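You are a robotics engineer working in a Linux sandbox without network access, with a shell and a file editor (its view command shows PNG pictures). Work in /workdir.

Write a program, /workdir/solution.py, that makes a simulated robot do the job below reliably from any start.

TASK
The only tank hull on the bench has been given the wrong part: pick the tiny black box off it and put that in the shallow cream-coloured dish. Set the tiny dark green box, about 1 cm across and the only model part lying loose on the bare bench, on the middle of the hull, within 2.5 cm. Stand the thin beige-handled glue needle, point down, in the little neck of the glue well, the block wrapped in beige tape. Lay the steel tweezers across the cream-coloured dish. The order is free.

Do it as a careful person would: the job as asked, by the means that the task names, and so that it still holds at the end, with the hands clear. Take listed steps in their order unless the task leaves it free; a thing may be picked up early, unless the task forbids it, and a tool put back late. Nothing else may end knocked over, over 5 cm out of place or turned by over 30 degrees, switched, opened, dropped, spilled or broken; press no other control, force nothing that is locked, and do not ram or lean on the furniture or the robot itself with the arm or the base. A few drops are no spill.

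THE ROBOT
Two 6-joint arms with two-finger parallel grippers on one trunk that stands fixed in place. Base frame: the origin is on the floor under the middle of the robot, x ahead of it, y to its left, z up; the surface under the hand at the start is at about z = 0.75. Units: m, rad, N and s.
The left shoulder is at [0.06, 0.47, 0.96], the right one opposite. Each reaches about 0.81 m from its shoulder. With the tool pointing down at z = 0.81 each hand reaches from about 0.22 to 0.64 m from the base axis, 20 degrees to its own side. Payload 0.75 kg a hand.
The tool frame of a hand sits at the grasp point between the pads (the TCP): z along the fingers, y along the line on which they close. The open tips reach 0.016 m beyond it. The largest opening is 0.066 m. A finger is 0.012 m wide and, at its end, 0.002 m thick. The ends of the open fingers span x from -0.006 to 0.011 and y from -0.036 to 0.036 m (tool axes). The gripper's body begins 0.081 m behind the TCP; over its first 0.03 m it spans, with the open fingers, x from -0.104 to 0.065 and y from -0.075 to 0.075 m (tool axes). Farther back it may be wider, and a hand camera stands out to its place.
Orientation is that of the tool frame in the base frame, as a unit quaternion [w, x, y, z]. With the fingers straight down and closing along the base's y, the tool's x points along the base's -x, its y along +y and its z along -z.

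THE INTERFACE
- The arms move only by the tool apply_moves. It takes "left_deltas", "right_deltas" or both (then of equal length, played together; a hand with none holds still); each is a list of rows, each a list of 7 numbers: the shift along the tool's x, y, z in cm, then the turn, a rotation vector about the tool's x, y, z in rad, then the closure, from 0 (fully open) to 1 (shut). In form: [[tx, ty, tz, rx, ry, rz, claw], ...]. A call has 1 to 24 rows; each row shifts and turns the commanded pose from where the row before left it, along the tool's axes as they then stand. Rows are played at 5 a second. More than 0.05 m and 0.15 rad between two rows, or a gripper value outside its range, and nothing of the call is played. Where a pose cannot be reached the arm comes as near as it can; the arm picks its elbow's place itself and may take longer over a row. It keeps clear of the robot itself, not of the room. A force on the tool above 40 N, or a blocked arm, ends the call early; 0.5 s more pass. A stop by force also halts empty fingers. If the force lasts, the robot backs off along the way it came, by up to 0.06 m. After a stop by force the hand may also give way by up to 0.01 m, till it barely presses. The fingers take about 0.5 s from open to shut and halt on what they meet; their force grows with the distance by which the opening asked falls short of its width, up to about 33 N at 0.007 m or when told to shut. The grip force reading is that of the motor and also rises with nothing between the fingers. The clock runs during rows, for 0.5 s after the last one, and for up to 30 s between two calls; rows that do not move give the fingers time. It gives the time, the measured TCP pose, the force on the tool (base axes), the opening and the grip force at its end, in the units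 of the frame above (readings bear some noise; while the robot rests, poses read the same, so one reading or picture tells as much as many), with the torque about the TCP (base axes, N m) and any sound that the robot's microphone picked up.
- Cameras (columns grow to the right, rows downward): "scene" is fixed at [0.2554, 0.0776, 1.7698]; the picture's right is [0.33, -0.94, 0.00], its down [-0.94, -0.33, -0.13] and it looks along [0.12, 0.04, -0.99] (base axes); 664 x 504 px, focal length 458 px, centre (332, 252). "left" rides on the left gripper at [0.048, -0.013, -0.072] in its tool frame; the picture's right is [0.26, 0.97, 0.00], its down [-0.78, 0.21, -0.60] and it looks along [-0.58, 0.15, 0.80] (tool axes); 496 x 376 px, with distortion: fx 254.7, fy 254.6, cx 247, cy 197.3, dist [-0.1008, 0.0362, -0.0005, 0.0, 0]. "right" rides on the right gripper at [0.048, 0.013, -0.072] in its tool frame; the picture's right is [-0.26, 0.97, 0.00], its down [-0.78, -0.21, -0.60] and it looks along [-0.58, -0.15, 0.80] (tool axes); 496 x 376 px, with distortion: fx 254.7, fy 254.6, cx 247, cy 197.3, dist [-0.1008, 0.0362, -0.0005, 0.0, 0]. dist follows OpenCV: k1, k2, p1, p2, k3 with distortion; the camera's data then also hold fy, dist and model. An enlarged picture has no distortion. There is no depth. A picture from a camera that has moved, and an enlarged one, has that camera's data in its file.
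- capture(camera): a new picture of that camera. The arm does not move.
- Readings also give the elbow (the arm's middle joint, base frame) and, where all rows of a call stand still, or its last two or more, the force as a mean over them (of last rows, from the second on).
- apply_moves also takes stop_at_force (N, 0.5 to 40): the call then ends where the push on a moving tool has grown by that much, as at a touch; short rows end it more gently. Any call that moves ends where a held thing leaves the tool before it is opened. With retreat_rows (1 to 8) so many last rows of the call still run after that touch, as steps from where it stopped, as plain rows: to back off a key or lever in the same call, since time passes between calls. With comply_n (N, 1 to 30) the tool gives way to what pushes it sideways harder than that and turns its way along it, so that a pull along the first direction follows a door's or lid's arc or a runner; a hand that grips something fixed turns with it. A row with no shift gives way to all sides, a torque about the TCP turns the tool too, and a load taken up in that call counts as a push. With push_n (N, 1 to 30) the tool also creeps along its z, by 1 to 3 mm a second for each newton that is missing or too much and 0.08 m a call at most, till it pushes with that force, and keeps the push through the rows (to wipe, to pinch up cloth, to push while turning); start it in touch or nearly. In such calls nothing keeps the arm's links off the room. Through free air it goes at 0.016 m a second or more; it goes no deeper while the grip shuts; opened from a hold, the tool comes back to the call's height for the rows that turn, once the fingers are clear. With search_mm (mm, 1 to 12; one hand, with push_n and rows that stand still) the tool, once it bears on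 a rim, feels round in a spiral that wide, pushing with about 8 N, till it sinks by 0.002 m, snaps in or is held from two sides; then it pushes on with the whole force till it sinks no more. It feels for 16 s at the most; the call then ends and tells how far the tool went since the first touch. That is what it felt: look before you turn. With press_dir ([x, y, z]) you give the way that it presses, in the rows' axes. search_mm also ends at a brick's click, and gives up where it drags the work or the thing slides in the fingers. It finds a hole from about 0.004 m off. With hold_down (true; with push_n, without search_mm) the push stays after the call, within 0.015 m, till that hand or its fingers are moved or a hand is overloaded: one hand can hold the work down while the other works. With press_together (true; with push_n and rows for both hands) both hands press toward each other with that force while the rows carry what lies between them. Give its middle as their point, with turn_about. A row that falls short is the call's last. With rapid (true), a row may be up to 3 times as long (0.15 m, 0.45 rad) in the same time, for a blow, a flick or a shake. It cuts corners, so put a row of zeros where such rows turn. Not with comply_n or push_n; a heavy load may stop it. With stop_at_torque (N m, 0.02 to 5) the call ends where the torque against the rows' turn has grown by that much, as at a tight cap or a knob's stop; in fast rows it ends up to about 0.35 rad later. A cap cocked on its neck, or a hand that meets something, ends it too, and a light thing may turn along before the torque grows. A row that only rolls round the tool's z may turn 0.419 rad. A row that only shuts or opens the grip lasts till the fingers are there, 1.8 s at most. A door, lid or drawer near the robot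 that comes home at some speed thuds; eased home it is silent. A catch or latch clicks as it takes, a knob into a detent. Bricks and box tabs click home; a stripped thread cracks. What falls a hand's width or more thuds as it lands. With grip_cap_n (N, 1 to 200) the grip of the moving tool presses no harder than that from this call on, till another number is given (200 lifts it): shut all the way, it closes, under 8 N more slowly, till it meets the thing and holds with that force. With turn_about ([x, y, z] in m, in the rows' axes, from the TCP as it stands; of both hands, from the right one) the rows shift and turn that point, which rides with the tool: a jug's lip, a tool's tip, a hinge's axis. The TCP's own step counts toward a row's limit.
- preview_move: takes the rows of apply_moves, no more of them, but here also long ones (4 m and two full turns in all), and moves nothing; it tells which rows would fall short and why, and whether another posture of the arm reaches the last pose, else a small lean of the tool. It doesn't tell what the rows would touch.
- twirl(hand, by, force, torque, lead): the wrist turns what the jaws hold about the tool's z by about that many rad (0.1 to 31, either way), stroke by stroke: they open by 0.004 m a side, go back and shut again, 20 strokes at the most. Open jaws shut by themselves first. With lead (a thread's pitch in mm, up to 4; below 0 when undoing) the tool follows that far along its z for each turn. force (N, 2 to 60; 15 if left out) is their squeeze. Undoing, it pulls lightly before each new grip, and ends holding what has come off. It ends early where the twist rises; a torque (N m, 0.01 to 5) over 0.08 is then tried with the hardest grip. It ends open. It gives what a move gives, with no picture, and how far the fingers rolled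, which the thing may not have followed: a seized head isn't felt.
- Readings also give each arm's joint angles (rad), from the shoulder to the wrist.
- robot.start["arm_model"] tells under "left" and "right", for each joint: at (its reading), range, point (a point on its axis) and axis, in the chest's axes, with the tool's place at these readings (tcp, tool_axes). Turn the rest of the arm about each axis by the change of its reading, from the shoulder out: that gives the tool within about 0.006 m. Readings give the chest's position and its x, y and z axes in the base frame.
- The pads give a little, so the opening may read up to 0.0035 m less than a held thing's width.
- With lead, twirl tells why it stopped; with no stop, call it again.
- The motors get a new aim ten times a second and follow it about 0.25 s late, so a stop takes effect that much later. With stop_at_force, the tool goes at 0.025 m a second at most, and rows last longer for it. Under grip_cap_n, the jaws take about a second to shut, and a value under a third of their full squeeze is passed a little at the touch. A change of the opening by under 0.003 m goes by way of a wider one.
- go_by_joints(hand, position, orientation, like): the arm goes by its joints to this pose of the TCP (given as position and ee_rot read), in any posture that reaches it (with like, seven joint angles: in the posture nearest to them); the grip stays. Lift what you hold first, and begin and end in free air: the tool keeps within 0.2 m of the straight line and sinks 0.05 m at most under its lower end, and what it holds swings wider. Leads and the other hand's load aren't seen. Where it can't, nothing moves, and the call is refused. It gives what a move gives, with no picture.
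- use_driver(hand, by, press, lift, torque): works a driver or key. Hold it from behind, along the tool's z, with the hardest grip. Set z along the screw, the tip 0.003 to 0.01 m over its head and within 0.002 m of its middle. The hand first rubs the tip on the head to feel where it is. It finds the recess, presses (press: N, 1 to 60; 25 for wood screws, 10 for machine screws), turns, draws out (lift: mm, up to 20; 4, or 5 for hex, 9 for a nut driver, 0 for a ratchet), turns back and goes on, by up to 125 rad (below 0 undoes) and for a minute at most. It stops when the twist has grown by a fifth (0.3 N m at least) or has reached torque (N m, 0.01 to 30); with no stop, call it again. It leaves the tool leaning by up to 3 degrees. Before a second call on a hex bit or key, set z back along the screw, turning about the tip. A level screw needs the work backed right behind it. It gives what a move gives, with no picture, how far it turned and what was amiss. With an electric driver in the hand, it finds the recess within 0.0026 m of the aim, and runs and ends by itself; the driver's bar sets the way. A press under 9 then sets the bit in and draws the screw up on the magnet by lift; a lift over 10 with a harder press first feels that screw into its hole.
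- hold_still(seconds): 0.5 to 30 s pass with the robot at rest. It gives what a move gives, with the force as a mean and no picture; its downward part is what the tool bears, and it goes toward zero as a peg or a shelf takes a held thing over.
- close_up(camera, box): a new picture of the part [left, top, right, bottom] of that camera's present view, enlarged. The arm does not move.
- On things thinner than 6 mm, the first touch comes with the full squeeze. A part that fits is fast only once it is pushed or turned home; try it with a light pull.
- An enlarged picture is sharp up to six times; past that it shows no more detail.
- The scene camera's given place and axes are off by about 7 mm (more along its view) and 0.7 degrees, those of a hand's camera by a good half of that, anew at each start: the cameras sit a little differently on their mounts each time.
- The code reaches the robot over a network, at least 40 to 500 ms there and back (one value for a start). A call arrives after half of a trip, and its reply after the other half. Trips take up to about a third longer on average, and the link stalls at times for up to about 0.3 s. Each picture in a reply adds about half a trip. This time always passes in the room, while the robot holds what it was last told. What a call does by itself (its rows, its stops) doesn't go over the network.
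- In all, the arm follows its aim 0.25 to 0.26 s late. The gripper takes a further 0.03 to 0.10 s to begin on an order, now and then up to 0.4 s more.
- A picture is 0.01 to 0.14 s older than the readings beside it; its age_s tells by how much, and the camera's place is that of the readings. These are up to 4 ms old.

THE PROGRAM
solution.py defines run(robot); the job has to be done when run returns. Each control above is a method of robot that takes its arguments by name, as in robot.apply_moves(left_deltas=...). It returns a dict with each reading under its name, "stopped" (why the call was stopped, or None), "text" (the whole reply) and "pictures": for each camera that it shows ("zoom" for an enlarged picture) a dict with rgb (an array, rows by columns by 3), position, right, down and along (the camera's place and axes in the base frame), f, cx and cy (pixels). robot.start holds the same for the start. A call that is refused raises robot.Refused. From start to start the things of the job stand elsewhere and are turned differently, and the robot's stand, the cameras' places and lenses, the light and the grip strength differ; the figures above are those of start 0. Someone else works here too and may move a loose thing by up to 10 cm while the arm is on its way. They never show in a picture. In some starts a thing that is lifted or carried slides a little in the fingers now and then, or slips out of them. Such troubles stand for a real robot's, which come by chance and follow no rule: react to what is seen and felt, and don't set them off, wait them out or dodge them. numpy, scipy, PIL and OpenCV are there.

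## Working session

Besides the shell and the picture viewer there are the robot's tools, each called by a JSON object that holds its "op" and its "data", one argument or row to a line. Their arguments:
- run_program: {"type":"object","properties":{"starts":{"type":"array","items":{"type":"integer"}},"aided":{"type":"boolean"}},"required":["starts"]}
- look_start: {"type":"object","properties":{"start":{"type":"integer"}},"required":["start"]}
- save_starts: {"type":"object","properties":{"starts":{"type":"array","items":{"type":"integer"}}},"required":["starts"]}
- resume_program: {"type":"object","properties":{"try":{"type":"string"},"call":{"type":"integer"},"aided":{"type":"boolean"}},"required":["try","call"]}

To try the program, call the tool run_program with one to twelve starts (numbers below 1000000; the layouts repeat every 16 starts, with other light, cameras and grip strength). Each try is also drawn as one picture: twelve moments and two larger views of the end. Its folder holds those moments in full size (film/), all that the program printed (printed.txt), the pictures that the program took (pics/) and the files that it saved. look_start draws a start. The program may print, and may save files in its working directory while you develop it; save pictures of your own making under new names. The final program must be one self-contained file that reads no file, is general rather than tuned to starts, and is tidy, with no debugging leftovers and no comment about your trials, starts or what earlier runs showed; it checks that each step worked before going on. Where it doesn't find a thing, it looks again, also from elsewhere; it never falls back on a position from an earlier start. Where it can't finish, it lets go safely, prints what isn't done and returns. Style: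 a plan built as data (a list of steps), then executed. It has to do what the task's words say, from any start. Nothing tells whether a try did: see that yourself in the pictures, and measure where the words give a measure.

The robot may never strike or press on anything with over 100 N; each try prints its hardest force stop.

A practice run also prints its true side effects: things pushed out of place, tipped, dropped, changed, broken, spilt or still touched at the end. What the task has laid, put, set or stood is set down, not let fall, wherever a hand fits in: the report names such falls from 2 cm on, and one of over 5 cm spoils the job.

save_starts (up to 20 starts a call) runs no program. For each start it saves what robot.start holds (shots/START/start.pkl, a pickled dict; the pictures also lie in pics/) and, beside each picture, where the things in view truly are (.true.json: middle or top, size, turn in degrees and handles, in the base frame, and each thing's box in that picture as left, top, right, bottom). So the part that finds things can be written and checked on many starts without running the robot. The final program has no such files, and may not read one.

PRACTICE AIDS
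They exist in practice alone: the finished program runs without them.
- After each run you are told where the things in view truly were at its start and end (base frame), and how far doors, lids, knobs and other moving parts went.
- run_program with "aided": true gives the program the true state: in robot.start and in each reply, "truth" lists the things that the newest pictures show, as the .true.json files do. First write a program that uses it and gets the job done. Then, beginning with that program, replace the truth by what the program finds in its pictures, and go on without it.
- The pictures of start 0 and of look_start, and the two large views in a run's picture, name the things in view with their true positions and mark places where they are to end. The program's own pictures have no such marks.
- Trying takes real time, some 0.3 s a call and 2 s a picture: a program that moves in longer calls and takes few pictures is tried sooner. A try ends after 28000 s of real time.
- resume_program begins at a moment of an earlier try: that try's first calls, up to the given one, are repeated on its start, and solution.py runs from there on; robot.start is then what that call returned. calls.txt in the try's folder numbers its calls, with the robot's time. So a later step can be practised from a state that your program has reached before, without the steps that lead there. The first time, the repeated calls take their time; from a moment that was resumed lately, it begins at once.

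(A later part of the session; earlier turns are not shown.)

```bash
cd /workdir; cat src/30_sheet.py src/35_find.py src/36_things.py src/40_calib.py
```

```text
def blur(image, sigma):
    return cv2.GaussianBlur(image, (0, 0), sigma)


def disc(radius):
    return cv2.getStructuringElement(cv2.MORPH_ELLIPSE, (2 * int(round(radius)) + 1,) * 2)


def square(width):
    return np.ones((2 * int(width / 2) + 1,) * 2, np.uint8)


def grow(mask, radius):
    return cv2.dilate(mask.astype(np.uint8), disc(radius)) > 0


def shrink(mask, radius):
    return cv2.erode(mask.astype(np.uint8), disc(radius)) > 0


def tones(rgb):
    """Lightness, yellowness and redness, as logarithms so that exposure and cast only shift them."""
    r, g, b = np.moveaxis(np.log(rgb.astype(np.float32) + 4), -1, 0)
    return np.dstack([(r + g + b) / 3, (r + g) / 2 - b, r - g])


def bench_tone(camera):
    """The tone of the bare bench: the bulk of the light pixels that are least yellow."""
    image, seen = Grid(WORK_LOW, WORK_HIGH, 0.004).draw(camera, camera.rgb, BENCH)
    pixels = tones(image if seen.sum() > 300 else camera.rgb)[seen if seen.sum() > 300 else camera.usable]
    pixels = pixels[pixels[:, 0] > np.percentile(pixels[:, 0], 85) - 0.45]
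    return np.median(pixels[pixels[:, 1] < np.percentile(pixels[:, 1], 15) + 0.06], axis=0)


class Sheet:
    """A picture and its close-ups, laid onto one level and seen from above; the bare bench has tone zero."""

    def __init__(self, grid, z, cameras):
        self.grid, self.z, self.eye = grid, z, cameras[0].p
        self.tone = np.zeros(grid.shape + (3,), np.float32)
        self.seen = np.zeros(grid.shape, bool)
        bare = bench_tone(cameras[0])
        middle = grid.world(np.array(grid.shape[::-1]) / 2, z) @ grid.axes
        for camera in cameras:
            image = tones(camera.rgb) - bare
            fineness = grid.step * camera.focal[0] / np.linalg.norm(camera.p - middle)
            if fineness > 1.3:
                image = blur(image, 0.45 * fineness)
            drawn, seen = grid.draw(camera, image, z)
            self.tone[seen] = drawn[seen]
            self.seen |= seen
        self.light, self.yellow, self.red = (np.ascontiguousarray(self.tone[..., k]) for k in range(3))

    def px(self, length):
        return length / self.grid.step

    def smooth(self, image, length):
        return blur(image, max(0.5, self.px(length)))

    def darker(self, width):
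        """How much darker than their surroundings the things under this width are."""
        return cv2.morphologyEx(self.light, cv2.MORPH_BLACKHAT, square(self.px(width)))

    def near(self, point, radius):
        return np.linalg.norm(self.grid.points()[..., :2] - point[:2], axis=-1) < radius

    def sample(self, image, points):
        """The image at these rows of points; not a number where the sheet shows nothing."""
        where = self.grid.pixel(points).astype(np.float32)
        return cv2.remap(np.where(self.seen, image, np.nan).astype(np.float32), where, None, cv2.INTER_LINEAR,
                         borderMode=cv2.BORDER_CONSTANT, borderValue=np.nan)


# ---------------------------------------------------------------- finding things

def ramp(values, none, full):
    return np.clip((values - none) / (full - none), 0.0, 1.0)


def share(samples, allowed=0.3):
    """The mean of each row of samples; unseen ones beyond the allowed part count as zero."""
    seen = np.isfinite(samples).sum(1)
    return np.nansum(samples, 1) / np.maximum(seen, (1 - allowed) * samples.shape[1])


def patch(us, vs):
    """Pattern points in millimetres: u along a thing, v across it."""
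    return np.array(list(itertools.product(np.atleast_1d(us), np.atleast_1d(vs)))) / 1000


def ring(radius, count=24):
    angles = np.arange(count) * 2 * np.pi / count
    return np.stack([np.cos(angles), np.sin(angles)], -1) * radius / 1000


def search(sheet, score, where, spacing, turns=1, period=np.pi, least=0.5, most=1):
    """Places and turns at which a pattern scores best. `score` is given a way to sample images under it."""
    def rate(poses):
        def probe(image, pattern):
            cos, sin = np.cos(poses[:, 2:]), np.sin(poses[:, 2:])
            u, v = pattern.T
            return sheet.sample(image, np.stack([poses[:, :1] + u * cos - v * sin, poses[:, 1:2] + u * sin + v * cos], -1))

        return np.nan_to_num(score(probe))

    stride = max(1, int(round(sheet.px(spacing))))
    spots = sheet.grid.world(np.argwhere((where & sheet.seen)[::stride, ::stride])[:, ::-1] * stride)[:, :2]
    if not len(spots):
        return []
    poses = np.array([(*spot, angle) for spot in spots for angle in np.arange(turns) * period / turns])
    scores = np.concatenate([rate(poses[k:k + 30000]) for k in range(0, len(poses), 30000)])
    nudges = np.array(list(itertools.product(range(-2, 3), range(-2, 3), range(-2, 3) if turns > 1 else [0])))
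    found = []
    for _ in range(most + 3):
        pose = poses[np.argmax(scores)]
        if scores.max() < 0.4 * least:
            break
        turned = np.cos((poses[:, 2] - pose[2]) * 2 * np.pi / period) < 0
        scores[(np.linalg.norm(poses[:, :2] - pose[:2], axis=1) < 4 * spacing) & ~turned] = 0
        for scale in (0.5, 0.5, 0.25, 0.12):
            trials = pose + nudges * scale * np.array([spacing, spacing, period / turns])
            rated = rate(trials)
            pose = trials[rated > rated.max() - 0.004].mean(0)
        found.append(Thing(at=at_height(pose, sheet.z), angle=pose[2], score=float(rated.max())))
    kept = []
    for thing in sorted(found, key=lambda t: -t.score):
        if thing.score >= least and all(apart(thing.at, other.at) > 4 * spacing for other in kept):
            kept.append(thing)
    return kept[:most]


def best(things):
    return things[0] if things else None


def sheet_of(pictures, z, step, around=None, radius=None):
    return Sheet(Grid(WORK_LOW, WORK_HIGH, step) if around is None else Grid.around(around, radius, step), z, pictures)


DECK, RIM, DISH_FLOOR, WELL_TOP, NECK_TOP, LID_TOP = (BENCH + h for h in (0.013, 0.013, 0.0015, 0.026, 0.039, 0.131))
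DISH_RADIUS, BOX_HEIGHT, TWEEZERS_HALF = 0.0475, 0.003, 0.07
HANDLE_HALF, HANDLE_RADIUS, WIRE = 0.012, 0.002, 0.044


def greenness(sheet, length):
    return sheet.smooth(sheet.yellow - 2 * sheet.red, length)


def find_hull(pictures, around=None, radius=None):
    """A dull green deck between two dark tracks."""
    sheet = sheet_of(pictures, DECK, 0.001, around, radius)
    dark = ramp(sheet.light, -0.45, -0.75)
    deck = dark * ramp(greenness(sheet, 0.0012), 0.09, 0.19)
    along = np.linspace(-40, 40, 9)

    def score(probe):
        body = np.minimum(share(probe(deck, patch(along, [-12, -6, 6, 12]))),
                          share(probe(dark - deck, patch(along, [-18, -16.5, 16.5, 18]))) + 0.2)
        ends = share(np.c_[probe(dark, patch([-48, -45, 45, 48], [-16, 0, 16])),
                           probe(1 - dark, patch([-58, -53, 53, 58], [-16, 0, 16]))], 0.5)
        return body * ends * (0.5 + 0.5 * share(probe(1 - dark, patch(along, [-32, 32])), 0.5))

    return best(search(sheet, score, sheet.smooth(deck, 0.005) > 0.5, 0.004, 18, least=0.45))


def find_dish(pictures, around=None, radius=None):
    """A cream disc with nothing of that colour just outside it."""
    sheet = sheet_of(pictures, RIM, 0.001, around, radius)
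    cream = ramp(sheet.smooth(sheet.yellow, 0.0007), 0.12, 0.27)
    inside, outside = (np.concatenate([ring(r, 32) for r in radii]) for radii in ((38, 43, 46), (49, 52, 57)))

    def score(probe):
        return share(probe(cream, inside), 0.45) * share(probe(1 - cream, outside), 0.45)

    return best(search(sheet, score, sheet.smooth(cream, 0.03) > 0.25, 0.005, least=0.68))


def find_boxes(pictures, colour, level, around=None, radius=None):
    """Tiny boxes of this colour lying at that level, those on the barest ground first."""
    sheet = sheet_of(pictures, level + 0.7 * BOX_HEIGHT, 0.0005 if radius is None else max(0.0002, radius / 300), around, radius)
    light, green = sheet.smooth(sheet.light, 0.0003), greenness(sheet, 0.0004)
    if colour == "green" and level == DECK:
        likeness = 6 * sheet.smooth(sheet.yellow, 0.0004)
    else:
        likeness = -np.maximum(light, -1.7) + (2 if colour == "green" else -2) * green
    raised = cv2.morphologyEx((likeness * sheet.seen).astype(np.float32), cv2.MORPH_TOPHAT, square(sheet.px(0.011)))
    peak = cv2.dilate(sheet.smooth(raised, 0.001), square(sheet.px(0.008)))
    blobs = grow(shrink(raised > np.maximum(0.58 * peak, 0.25), sheet.px(0.0007)), sheet.px(0.0007))
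    bare = ((light > -0.6) & (abs(sheet.yellow) < 0.12)).astype(np.float32)
    boxes = []
    for outline in cv2.findContours(blobs.astype(np.uint8), cv2.RETR_LIST, cv2.CHAIN_APPROX_NONE)[0]:
        corners = sheet.grid.world(cv2.boxPoints(cv2.minAreaRect(outline)), level)
        short, long = sorted(np.diff(corners[:3], axis=0), key=np.linalg.norm)
        width, length = (np.linalg.norm(side) + sheet.grid.step for side in (short, long))
        filled = cv2.contourArea(outline) * sheet.grid.step ** 2 / (np.linalg.norm(np.cross(short, long)) + 1e-12)
        if not (0.0062 < length < 0.0115 and 0.0025 < width < min(0.008, length / 1.1) and filled > 0.7):
            continue
        at = corners.mean(0)
        shade, tint = (np.median(sheet.sample(image, at[:2] + ring(1)[None])) for image in (light, green))
        whole = np.isfinite(sheet.sample(light, at[:2] + ring(5.5)[None])).all()
        DEBUG > 2 and print(at.round(3), round(shade, 2), round(tint, 2), round(length, 4), round(width, 4))
        if whole and ((tint > 0.31 and shade < -0.85) if colour == "green" else (tint < 0.14 and shade < -1.2)):
            ground = share(sheet.sample(bare, at[:2] + np.r_[ring(9), ring(14), ring(20), ring(28)][None]), 0.6)[0]
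            boxes.append(Thing(at=at, angle=bearing(long), width=width, length=length, score=ground))
    return sorted(boxes, key=lambda box: -box.score)


def on_deck(box, hull, within=0.04):
    offset = turn(-hull.angle * UP) @ (box.at - hull.at)
    return abs(offset[0]) < within and abs(offset[1]) < 0.0125


def find_tweezers(pictures, around, radius, level, least, within=9.0):
    """A narrow V, darker than the bench and greyer than the dish; its angle points from the hinge to the tips."""
    sheet = sheet_of(pictures, level + 0.003, 0.001, around, radius)
    ground = np.minimum(cv2.morphologyEx(sheet.yellow, cv2.MORPH_CLOSE, square(sheet.px(0.012))), 0.36)
    thin = np.where(ground > 0.25, ramp(ground - sheet.yellow, 0.05, 0.15),
                    ramp(sheet.darker(0.016), 0.05, 0.22) * (abs(sheet.smooth(sheet.red, 0.001)) < 0.1)).astype(np.float32)
    plain = 1 - np.maximum(thin, ramp(sheet.light, -0.7, -1.0) * (ground < 0.25))
    along = np.linspace(-66, 66, 20)
    spread = np.interp(along, [-70, -45, 0, 70], [0, 0.8, 3.3, 6.8])

    def blades(extra):
        return np.stack([np.r_[along, along], np.r_[spread + extra, -spread - extra]], -1) / 1000

    near = np.maximum(thin, 0.8 * cv2.dilate(thin, disc(2)))

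    def score(probe):
        ends = share(np.c_[probe(near, patch(-68, 0)), probe(near, patch(67, [-6.5, 6.5])),
                           probe(1 - thin, patch([-74, -80], 0)), probe(1 - thin, patch([74, 80], [-7, 7]))], 0.6)
        return share(probe(near, blades(0))) * share(probe(plain, np.r_[blades(8), blades(12)])) * (0.7 + 0.3 * ends)

    where = (near > 0.5) & (sheet.smooth(plain, 0.015) > 0.45) & (sheet.smooth(thin, 0.003) > 0.2)
    if around is not None:
        where &= sheet.near(around, within)
    return best(search(sheet, score, where, 0.003, 90, 2 * np.pi, least=least))


def find_needle(pictures, around=None, radius=None, level=BENCH):
    """A beige handle with a fine wire; it is placed by its handle, and its angle points to the tip."""
    sheet = sheet_of(pictures, level + HANDLE_RADIUS, 0.0005, around, radius)
    beige = ramp(sheet.smooth(sheet.yellow, 0.0005), 0.3, 0.48) * ramp(sheet.smooth(sheet.red, 0.0005), -0.02, 0.04)
    handle = beige * ramp(sheet.darker(0.009), 0.08, 0.22)
    wire = ramp(sheet.darker(0.003), 0.04, 0.14)
    near = np.maximum(wire, 0.8 * cv2.dilate(wire, disc(3)))
    clear = 1 - np.maximum(wire, handle)
    along = np.linspace(15, 52, 12)

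    def score(probe):
        grip = share(probe(handle, patch(np.linspace(-11, 11, 9), [-1, 0, 1])))
        ends = share(probe(1 - handle, patch([-15, -13, 13, 15], [-1.3, 1.3])))
        sides = share(probe(clear, np.r_[patch(along, [-3.5, 3.5]), patch([-9, -3, 3, 9], [-5, 5])]))
        return grip * share(probe(near, patch(along, 0)), 0.5) * sides * (0.6 + 0.4 * ends)

    return best(search(sheet, score, sheet.smooth(handle, 0.0015) > 0.5, 0.0015, 120, 2 * np.pi, least=0.8 if around is None else 0.65))


def find_upright_needle(pictures, around, radius, wire):
    """A needle hanging point down with this much wire in sight; the rays to its handle's lower end and along the wire."""
    eye = pictures[0].p
    toward = unit(at_height(eye - around, 0.0))
    axes = np.array([UP, np.cross(toward, UP), toward])
    middle = axes @ around
    sheet = Sheet(Grid.around(middle, radius + 0.05, 0.0004, axes), middle[2], pictures)
    handle = ramp(sheet.smooth(sheet.yellow, 0.0004), 0.4, 0.6) * ramp(sheet.light, -0.35, -0.55)
    light = sheet.smooth(sheet.light, 0.0002)
    left, right = light - np.roll(light, 3, axis=1), light - np.roll(light, -3, axis=1)
    ridge = ramp(np.minimum(abs(left), abs(right)) * (left * right > 0), 0.03, 0.2)
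    near = np.maximum(ridge, 0.8 * cv2.dilate(ridge, disc(2)))
    along = np.linspace(2, 1000 * wire, 24)

    def score(probe):
        grip = share(probe(handle, np.r_[patch([-1, -2, -3, -4], [-1, 0, 1]), patch([-8, -12, -16], 0)]))
        end = share(probe(1 - handle, np.r_[patch([1, 2, 3], [-1.2, 1.2]), patch([-1.5, -3], [-3.2, 3.2])]))
        return grip * end * (0.2 + 0.8 * share(probe(near, patch(along, 0))))

    where = (sheet.smooth(handle, 0.0008) > 0.4) & sheet.near(middle, radius)
    found = [n for n in search(sheet, score, where, 0.0012, 180, 2 * np.pi, least=0.35, most=3) if np.cos(n.angle) < -0.5]
    if not found:
        return None
    return Thing(eye=eye, score=found[0].score,
                 rays=[unit((found[0].at + length * heading(found[0].angle)) @ axes - eye) for length in (0.0, wire)])


def find_neck(pictures, around=None, radius=None):
    """A pale ring round a darker hole, with beige tape all about it."""
    sheet = sheet_of(pictures, NECK_TOP, 0.0006 if radius is None else max(0.0002, radius / 300), around, radius)
    light, yellow = sheet.smooth(sheet.light, 0.0002), sheet.smooth(sheet.yellow, 0.0005)
    grey, beige = ramp(yellow, 0.3, 0.15), ramp(yellow, 0.2, 0.35)

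    def score(probe):
        rim = probe(light, ring(5.8))
        step = share(ramp(rim - probe(light, ring(4.4)), 0.0, 0.3) + ramp(rim - probe(light, ring(3.0)), 0.0, 0.3)) / 2
        return step * share(probe(grey, ring(5.8))) * share(probe(beige, np.r_[ring(15), ring(19)]), 0.5)

    where = (sheet.smooth(grey, 0.002) > 0.5) & (sheet.smooth(beige, 0.012) > 0.45)
    return best(search(sheet, score, where, 0.0012, least=0.45))


def well_direction(pictures, neck):
    """Which way the well's long side runs; its tape is a little greener than that on the bench."""
    sheet = sheet_of(pictures, WELL_TOP, 0.001, neck.at, 0.07)
    yellow = sheet.smooth(sheet.yellow, 0.001)
    hue, beige = sheet.smooth(sheet.red, 0.001) / np.maximum(yellow, 0.2), yellow > 0.3
    alike = beige * ramp(hue - np.median(hue[beige & sheet.near(neck.at, 0.02)]), 0.045, 0.015)
    ends = patch(np.r_[-52:-26:2, 28:54:2], np.arange(-18, 19, 2))
    angles = np.radians(np.arange(0, 180, 5))
    return angles[np.argmax(share(sheet.sample(alike, np.array([neck.at[:2] + ends @ turn(-a * UP)[:2, :2] for a in angles]))))]


def find_lids(pictures):
    """The plain pale tops of the bottles, which are what stands tallest here."""
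    sheet = sheet_of(pictures, LID_TOP, 0.001)
    pale = ramp(sheet.light, -0.1, 0.02) * ramp(sheet.smooth(sheet.yellow + sheet.red, 0.001), 0.02, 0.06) * (sheet.red < 0.1)

    def score(probe):
        step = probe(sheet.light, ring(11.5)) - probe(sheet.light, ring(16.5))
        return share(probe(pale, np.r_[ring(5), ring(12)])) * share(ramp(step, 0.0, 0.08))

    return search(sheet, score, sheet.smooth(pale, 0.005) > 0.6, 0.003, least=0.8, most=4)


# ---------------------------------------------------------------- calibration

MARK_GRID = Grid(WORK_LOW, WORK_HIGH, 0.001)
MARK_WEIGHTS = np.float32([1.0, 2.5, 2.5])
# Likely sizes of the errors: an arm's joints, its camera's place and turn; the scene camera's place and turn.
ARM_SPREADS = np.r_[[0.02] * 3, [0.04] * 3, [0.004] * 3, [0.007] * 3]
SCENE_SPREADS = np.r_[0.007, 0.007, 0.012, [0.01] * 3]


def landmarks(sheet):
    """Pixels of the bench's map with enough pattern round them to be found again."""
    pattern = sheet.tone * MARK_WEIGHTS
    strength = sum(cv2.cornerMinEigenVal(blur(pattern[..., k], 0.8), 9, 3) for k in range(3))
    grain = np.median(strength[sheet.seen])
    busy = blur((sheet.light < -0.3).astype(np.float32), 30) > 0.5
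    strength[~shrink(sheet.seen, 12) | busy] = 0
    strength[:25] = strength[-25:] = strength[:, :25] = strength[:, -25:] = 0
    peaks = np.argwhere((strength == cv2.dilate(strength, disc(6))) & (strength > 2.5 * grain))[:, ::-1]
    return peaks[np.argsort(-strength[peaks[:, 1], peaks[:, 0]])[:450]]


def rough_shift(chart, view):
    """How far a hand picture has to slide over the map to fit it as a whole."""
    def small(sheet):
        pattern = np.clip(sheet.tone, -1.0, [0.0, 1.0, 1.0]).astype(np.float32) * MARK_WEIGHTS
        return cv2.resize(pattern, None, fx=0.25, fy=0.25, interpolation=cv2.INTER_AREA)

    reach = 20
    near = view.seen & (np.linalg.norm(view.grid.points() - view.eye, axis=-1) < 1.5 * (view.eye[2] - BENCH))
    weight = cv2.resize(near.astype(np.float32), None, fx=0.25, fy=0.25, interpolation=cv2.INTER_AREA)
    padded = cv2.copyMakeBorder(small(chart), *[reach] * 4, cv2.BORDER_CONSTANT, value=0)
    fit = np.nan_to_num(cv2.matchTemplate(padded, small(view), cv2.TM_CCOEFF_NORMED, mask=weight), posinf=0)
    column, row = cv2.minMaxLoc(fit)[3]
    return -0.004 * np.array([row - reach, column - reach, 0.0])


def find_marks(chart, marks, camera, reach, half=8):
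    """Which landmarks this hand picture shows, and at which pixels."""
    view = Sheet(MARK_GRID, BENCH, [camera])
    wanted, shown = chart.tone * MARK_WEIGHTS, view.tone * MARK_WEIGHTS
    whole = cv2.erode(view.seen.astype(np.uint8), np.ones((2 * half + 1,) * 2, np.uint8)) > 0
    near = np.linalg.norm(MARK_GRID.world(marks) - camera.p, axis=1) < 2.2 * (camera.p[2] - BENCH)
    found, places = [], []
    for index in np.flatnonzero(near & whole[marks[:, 1], marks[:, 0]]):
        u, v = marks[index]
        span = half + reach
        fit = cv2.matchTemplate(shown[v - span:v + span + 1, u - span:u + span + 1],
                                wanted[v - half:v + half + 1, u - half:u + half + 1], cv2.TM_CCOEFF_NORMED)
        fit[~whole[v - reach:v + reach + 1, u - reach:u + reach + 1]] = -1
        _, best, _, (x, y) = cv2.minMaxLoc(fit)
        if best > 0.7 and 0 < x < 2 * reach and 0 < y < 2 * reach and fit[y - 1:y + 2, x - 1:x + 2].min() > -1:
            fine = [0.5 * (a - b) / (a - 2 * best + b - 1e-9) for a, b in (fit[y, [x - 1, x + 1]], fit[[y - 1, y + 1], x])]
            found.append(index)
            places.append((u + x - reach + fine[0], v + y - reach + fine[1]))
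    return np.array(found, int), camera.project(MARK_GRID.world(np.reshape(places, (-1, 2))))


def adjust(misses, spreads, values, heights, owners, tolerances):
    """Robust least squares over the camera errors (`values`) and the landmarks' heights."""
    count, rows = len(values), np.arange(2 * len(owners))
    for tolerance in tolerances:
        if tolerance <= 3:
            levels = np.arange(0, 0.042, 0.001)
            costs = [np.bincount(owners, np.log1p((misses(values, np.full(len(heights), level)) ** 2).sum(1) / tolerance ** 2),
                                 len(heights)) + (level > 0) for level in levels]
            heights = levels[np.argmin(costs, axis=0)] * (np.bincount(owners, minlength=len(heights)) > 1)
        miss = misses(values, heights)
        J = np.zeros((len(rows), count + len(heights)))
        for k, step in enumerate(np.diag(spreads) * 1e-3):
            J[:, k] = (misses(values + step, heights) - miss).ravel() / step[k]
        J[rows, count + np.repeat(owners, 2)] = (misses(values, heights + 1e-5) - miss).ravel() / 1e-5
        weight = np.repeat(4 / (1 + (miss ** 2).sum(1) / tolerance ** 2) ** 1.5, 2)
        prior = np.r_[1 / spreads ** 2, 2 / ((0.0005 * tolerance) ** 2 + heights ** 2)]
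        step = np.linalg.solve(J.T @ (J * weight[:, None]) + np.diag(prior),
                               -J.T @ (weight * miss.ravel()) - prior * np.r_[values, heights])
        values, heights = values + step[:count], heights + step[count:]
    return values, heights


def calibrate(arm, scene, views, spreads):
    """Set the arm's errors so that its views agree with the map; returns the map's error and how many sightings agree."""
    def fit(values, sightings, tolerances):
        def misses(trial, heights):
            points = scene[0].shifted(trial[12:]).on_level(pixels, BENCH + heights)
            return np.concatenate([arm.true_camera(view, trial[:12]).project(points[found]) - places
                                   for view, (found, places) in zip(views, sightings)])

        owners = np.concatenate([found for found, _ in sightings])
        values, heights = adjust(misses, spreads, values, np.zeros(len(marks)), owners, tolerances)
        return values, int((np.linalg.norm(misses(values, heights), axis=1) < 1.5).sum())

    values, agreeing = np.zeros(len(spreads)), 0
    for rough in (True, False):
        chart = Sheet(MARK_GRID, BENCH, [camera.shifted(values[12:]) for camera in scene])
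        marks = landmarks(chart)
        pixels = scene[0].shifted(values[12:]).project(MARK_GRID.world(marks))
        placed = [arm.true_camera(view, values[:12]) for view in views]
        if rough:
            placed = [view.placed(view.p + rough_shift(chart, Sheet(MARK_GRID, BENCH, [view])), view.R) for view in placed]
        sightings = [find_marks(chart, marks, view, 14 if rough else 8) for view in placed]
        values, agreeing = fit(values, sightings, [40, 20, 10, 5, 3, 2, 1.5] if rough else [5, 3, 2, 1.5, 1, 1, 1])
    arm.errors = values[:12]
    return values[12:], agreeing
```

```bash
cd /workdir; cat src/50_job.py src/55_locate.py src/70_run.py
```

```text
# ---------------------------------------------------------------- what is known of the bench

ASIDE = {"left": (np.array([0.2, 0.72, 0.98]), tool_axes(1.06)), "right": (np.array([0.3, -0.5, 1.0]), tool_axes(0.0))}
ASIDE_LOADED = np.array([0.27, 0.52, BENCH + 0.035])
# Views that register a hand's camera: the spot looked at, then facing, pitch and roll in degrees.
TOURS = {
    "left": [((0.46, 0.27), 0, 0, 0), ((0.36, 0.20), -20, -15, 15), ((0.32, 0.13), -90, -30, 0), ((0.32, 0.13), -60, -10, -15),
             ((0.43, 0.17), -90, 0, 0), ((0.38, 0.15), -150, -10, 0), ((0.38, 0.15), 45, -10, 10), ((0.38, 0.15), 90, -20, 0),
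             ((0.32, 0.13), 0, -30, 0), ((0.36, 0.10), -30, 25, 0), ((0.35, 0.12), -75, 25, 0), ((0.42, 0.22), -100, 0, 25),
             ((0.40, 0.20), -45, 0, -25)],
    "right": [((0.34, 0.10), 55, 25, 0), ((0.34, 0.10), 70, 0, 15), ((0.36, 0.12), 85, 20, 0), ((0.34, 0.10), 110, 0, -15),
              ((0.32, 0.10), 110, 25, 0)],
}
SEARCH_SPOTS = [at_height(spot, BENCH) for spot in itertools.product((0.32, 0.46, 0.6), (0.05, 0.19, 0.33))]


def viewpoint(arm, point, R, distance, slant):
    """Where the fingertips go so that the camera sees a point this far off, `slant` from the fingers' direction."""
    sight = unit([-slant, -0.1 * np.sign(arm.mount[0][1]), 1.0])
    return point - R @ (distance * sight + arm.mount[0] - TIP)


class Job:
    """The working arm, the arm that lends its camera, and where things were last seen."""

    def __init__(self, robot):
        self.robot = robot
        self.arm, self.helper = Arm(robot, "left"), Arm(robot, "right")
        self.scene_error = np.zeros(6)
        self.map = self.first_sheet = None
        self.lids = []
        self.seen = {}
        self.fresh = set()
        self.handled = set()
        self.misses = collections.Counter()
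        self.grips = []
        self.held = None

    def placed(self, name):
        return name in self.seen and self.seen[name].placed

    def was_clear(self, point):
        """Whether nothing dark lay near this point when the job began."""
        near = self.first_sheet.seen & self.first_sheet.near(point, 0.008)
        return near.any() and self.first_sheet.light[near].min() > -0.7

    def blocks(self, *without):
        if self.map is None:
            return [TALL_THINGS]
        blocks = [block(lid.at, radius, top) for lid in self.lids for radius, top in ((0.03, 0.868), (0.018, 0.888))]
        for name, thing in self.seen.items():
            if name not in without:
                blocks += SHAPES[name](thing)
        return blocks

    def load(self):
        return self.held.points if self.held else NO_LOAD

    def go(self, p, R, *without, margin=0.012):
        travel(self.arm, p, R, self.blocks(*without), self.load(), margin)
        self.check_hold()

    def room(self, p, R, gap, *without):
        """How clear of other things the fingers would be at this pose, or the hand's body with a margin."""
        return min(clearance(p + BODY_POINTS @ R.T, self.blocks() + [LOW_THINGS]) - 0.004,
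                   clearance(p + np.r_[finger_points(gap), self.load()] @ R.T, self.blocks(*without)))

    def check_hold(self):
        """Fingers that have lost their hold open on the spot, lest they carry a thing off by an edge."""
        if self.held and (self.arm.opening < 0.0015 or self.arm.squeeze < 1.0):
            name, self.held = self.held.name, None
            self.arm.grip(0.009)
            raise Trouble(f"the fingers do not hold the {name}")

    def rise(self):
        """Lift the hand straight up until it and its load are clear of everything."""
        p, R = self.arm.true_pose()
        points = p + outline(self.arm, self.load()) @ R.T
        height = next((h for h in np.arange(0, 0.07, 0.005) if clearance(points + h * UP, self.blocks() + [LOW_THINGS]) > 0.006), 0.07)
        path = self.arm.line(p + height * UP, R, 0.008, partly=True)
        if height and path:
            self.arm.follow(path)

    def park(self, arm):
        p, R = ASIDE[arm.side]
        if np.linalg.norm(arm.true_pose()[0] - p) > 0.05:
            travel(arm, p, R, self.blocks(), margin=0.03)

    def step_aside(self):
        """Take both hands out of the scene camera's view; a load stays low over the bench."""
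        self.rise()
        self.park(self.helper)
        if self.held:
            self.go(ASIDE_LOADED, tool_axes(0.0, self.held.pitch))
        else:
            self.park(self.arm)

    def scene(self):
        self.step_aside()
        whole = Camera(self.robot.capture(camera="scene")["pictures"]["scene"])
        return [camera.shifted(self.scene_error) for camera in [whole] + scene_tiles(self.robot, whole, WORK_LOW, WORK_HIGH)]

    def tour(self, arm):
        views = []
        for spot, *angles in TOURS[arm.side]:
            R = tool_axes(*np.radians(angles))
            places = [viewpoint(arm, at_height(spot, BENCH), R, distance, 0.26 if angles[1] < 20 else 0.1)
                      for distance in np.arange(0.2, 0.5, 0.005)]
            place = min(places, key=lambda p: abs(p[2] - TALL_THINGS.top - 0.035))
            if arm.posture(place, R) is not None:
                travel(arm, place, R, [TALL_THINGS])
                views.append(arm.look())
        return views

    def register(self):
        """Make the scene camera and both arms agree on where things are."""
        self.scene_error = np.zeros(6)
        scene = self.scene()
        self.scene_error, agreeing = calibrate(self.arm, scene, self.tour(self.arm), np.r_[ARM_SPREADS, SCENE_SPREADS])
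        DEBUG and print('cal', agreeing, np.degrees(self.arm.errors[:6]).round(1))
        if agreeing < 200:
            raise Trouble("the hand's pictures do not agree with the map")
        self.park(self.arm)
        scene = [camera.shifted(self.scene_error) for camera in scene]
        _, agreeing = calibrate(self.helper, scene, self.tour(self.helper), np.r_[ARM_SPREADS, 1e-3 * SCENE_SPREADS])
        DEBUG and print('cal', agreeing, np.degrees(self.helper.errors[:6]).round(1))

    def update(self, name, pictures, around=None, radius=None):
        thing = FINDERS[name](self, pictures, around, radius)
        DEBUG and print('  see', name, thing and (thing.at.round(4).tolist(), round(np.degrees(thing.angle)), round(float(thing.score), 2), getattr(thing, 'placed', '')))
        if thing:
            self.seen[name] = thing
            self.fresh.add(name)
        return thing

    def survey(self):
        self.map = self.scene()
        self.first_sheet = self.first_sheet or sheet_of(self.map, BENCH, 0.001)
        lids = find_lids(self.map)
        self.lids = lids if len(lids) >= len(self.lids) else self.lids + lids
        self.fresh = set()
        for name in FINDERS:
            if not (self.held and self.held.name == name):
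                self.update(name, self.map)

    def view(self, point, R, distance, slant, radius, skip=0):
        """Bring the camera to bear on a point, with the hand turned as near to R as there is room for, or `skip` ways on."""
        options = sorted(itertools.product((0, 0.02, 0.05, 0.09), (0, 0.2, -0.2, 0.4, -0.4), (0, 0.2, -0.2, 0.4, -0.4)),
                         key=lambda option: 8 * option[0] + abs(option[1]) + abs(option[2]))
        poses = []
        for farther, pitch, roll in options:
            leaning = R @ turn([roll, pitch, 0])
            p = viewpoint(self.arm, point, leaning, distance + farther, slant)
            points = p + np.r_[finger_points(self.arm.gap), self.load()] @ leaning.T
            clear = points[:, 2].min() > LOW_THINGS.top + 0.005 and self.room(p, leaning, self.arm.gap) > 0.01
            if clear and len(poses) <= skip and self.arm.posture(p, leaning) is not None:
                poses.append((p, leaning))
        if not poses:
            raise Trouble(f"there is no room to look at {np.round(point, 3)}")
        self.go(*poses[-1])
        return self.arm.examine(point, radius)

    def find(self, name):
        """Where the scene camera has not shown a thing, look for it with the hand's camera."""
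        if name in self.fresh:
            return
        if not self.held:
            self.arm.grip(FULL_GAP)
        for spot in [self.seen[known].at for known in (name, "dish", "hull") if known in self.seen] + SEARCH_SPOTS:
            try:
                pictures = self.view(spot, tool_axes(bearing(spot - self.arm.chain.points[0]), 0.1), 0.19, 0.3, 0.07)
            except Trouble:
                continue
            if self.update(name, pictures, spot, 0.11):
                return
        raise Trouble(f"no picture shows the {name}")


def locate_box(colour):
    def locate(job, pictures, around, radius):
        hull, dish = job.seen.get("hull"), job.seen.get("dish")

        def on_hull(box):
            return hull and on_deck(box, hull)

        def in_dish(box):
            return dish and apart(box.at, dish.at) < DISH_RADIUS

        def loose(box):
            return not in_dish(box) and (box.score > 0.9 or job.was_clear(box.at))

        places = [(BENCH, loose)]
        if colour == "black" or "green box" in job.handled:
            places.insert(0, (DECK, on_hull))
        # Only a close look tells the black box from the other parts in the dish.
        if colour == "black" and around is not None:
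            places.append((DISH_FLOOR, in_dish))
        for level, belongs in places:
            area = (hull.at, 0.055) if hull and level == DECK and around is None else (around, radius)
            for box in filter(belongs, find_boxes(pictures, colour, level, *area)):
                box.placed = belongs is in_dish if colour == "black" else belongs is on_hull and apart(box.at, hull.at) < 0.018
                return box
        return None

    return locate


def locate_tweezers(job, pictures, around, radius):
    dish = job.seen.get("dish")
    tweezers = dish and find_tweezers(pictures, dish.at, 0.12, RIM, 0.58, DISH_RADIUS)
    if tweezers:
        along, across, _ = abs(turn(-tweezers.angle * UP) @ (tweezers.at - dish.at))
        tweezers.level = RIM
        tweezers.placed = across < 0.025 and along + np.sqrt(DISH_RADIUS ** 2 - across ** 2) < TWEEZERS_HALF - 0.005
        return tweezers
    tweezers = find_tweezers(pictures, around, radius, BENCH, 0.9 if around is None else 0.8)
    if tweezers:
        tweezers.level, tweezers.placed = BENCH, False
    return tweezers


def locate_needle(job, pictures, around, radius):
    needle = find_needle(pictures, around, radius)
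    if needle:
        needle.standing = needle.placed = False
    return needle


def locate_dish(job, pictures, around, radius):
    """The dish, and the spot in it that is farthest from the parts that lie there."""
    dish = find_dish(pictures, around, radius)
    if dish:
        sheet = sheet_of(pictures, DISH_FLOOR, 0.001, dish.at, 0.05)
        free = sheet.seen & sheet.near(dish.at, 0.039) & (sheet.darker(0.05) < 0.55)
        space = cv2.distanceTransform(free.astype(np.uint8), cv2.DIST_L2, 5)
        dish.spot = sheet.grid.world(cv2.minMaxLoc(space)[3], DISH_FLOOR)
    return dish


def locate_well(job, pictures, around, radius):
    neck = find_neck(pictures, around, radius)
    if neck:
        neck.angle = well_direction(pictures, neck)
    return neck


FINDERS = {
    "hull": lambda job, *where: find_hull(*where),
    "dish": locate_dish,
    "well": locate_well,
    "black box": locate_box("black"),
    "green box": locate_box("green"),
    "tweezers": locate_tweezers,
    "needle": locate_needle,
}
SHAPES = {
    "hull": lambda hull: [block(hull.at, 0.004, BENCH + 0.018, hull.angle, (0.047, 0.0175))],
    "dish": lambda dish: [block(dish.at, DISH_RADIUS, RIM)],
    "well": lambda neck: [block(neck.at, 0.026, WELL_TOP, neck.angle, (0.032, 0.0)), block(neck.at, 0.008, NECK_TOP)],
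    "black box": lambda box: [],
    "green box": lambda box: [],
    "tweezers": lambda t: [block(t.at, 0.007, t.level + 0.009, t.angle, (TWEEZERS_HALF - 0.005, 0.0))],
    "needle": lambda needle: [block(needle.at, 0.022, NECK_TOP + 0.035)] * needle.standing,
}


# ---------------------------------------------------------------- the plan

Step = collections.namedtuple("Step", "thing holder pick put wording")
PLAN = [
    Step("black box", "dish", pick_box, put_in_dish, "put the black box in the dish"),
    Step("green box", "hull", pick_box, put_on_hull, "set the green box on the middle of the hull"),
    Step("tweezers", "dish", pick_tweezers, lay_tweezers, "lay the tweezers across the dish"),
    Step("needle", "well", pick_needle, stand_needle, "stand the needle in the glue well"),
]
TRIES = 6


def attempt(job, action, *arguments):
    """Whether the action went through; if not, the reason is printed and the hold is checked."""
    try:
        action(*arguments)
        return True
    except (Trouble, job.robot.Refused) as trouble:
        print(f"Trouble: {trouble}")
    with contextlib.suppress(Trouble, job.robot.Refused):
        job.arm.grip(job.arm.gap)
        job.check_hold()
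    return False


def do_step(job, step):
    if not job.held:
        job.find(step.thing)
        if job.placed(step.thing):
            return
    job.find(step.holder)
    if not job.held:
        step.pick(job, step.thing)
    step.put(job, step.thing)


def let_go(job):
    for _ in range(3):
        if job.held:
            attempt(job, job.rise)
            attempt(job, set_aside, job, any_facing(30))


def work(job):
    """Look over the bench and take up the first step that is not done, until none is left to try."""
    tries = collections.Counter()
    while any(attempt(job, job.survey) for _ in range(3)):
        waiting = [step for step in PLAN if not job.placed(step.thing) and tries[step] < TRIES]
        step = next((step for step in waiting if not job.held or job.held.name == step.thing), None)
        if step is None:
            break
        tries[step] += 1
        DEBUG and print('==', step.thing, tries[step], job.arm.reply['t'])
        attempt(job, do_step, job, step)
        if tries[step] == TRIES:
            let_go(job)
    let_go(job)


def run(robot):
    job = Job(robot)
    if any(attempt(job, job.register) for _ in range(3)):
        work(job)
    attempt(job, job.step_aside)
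    for step in PLAN:
        print("Done:" if job.placed(step.thing) else "Not done:", step.wording)
```

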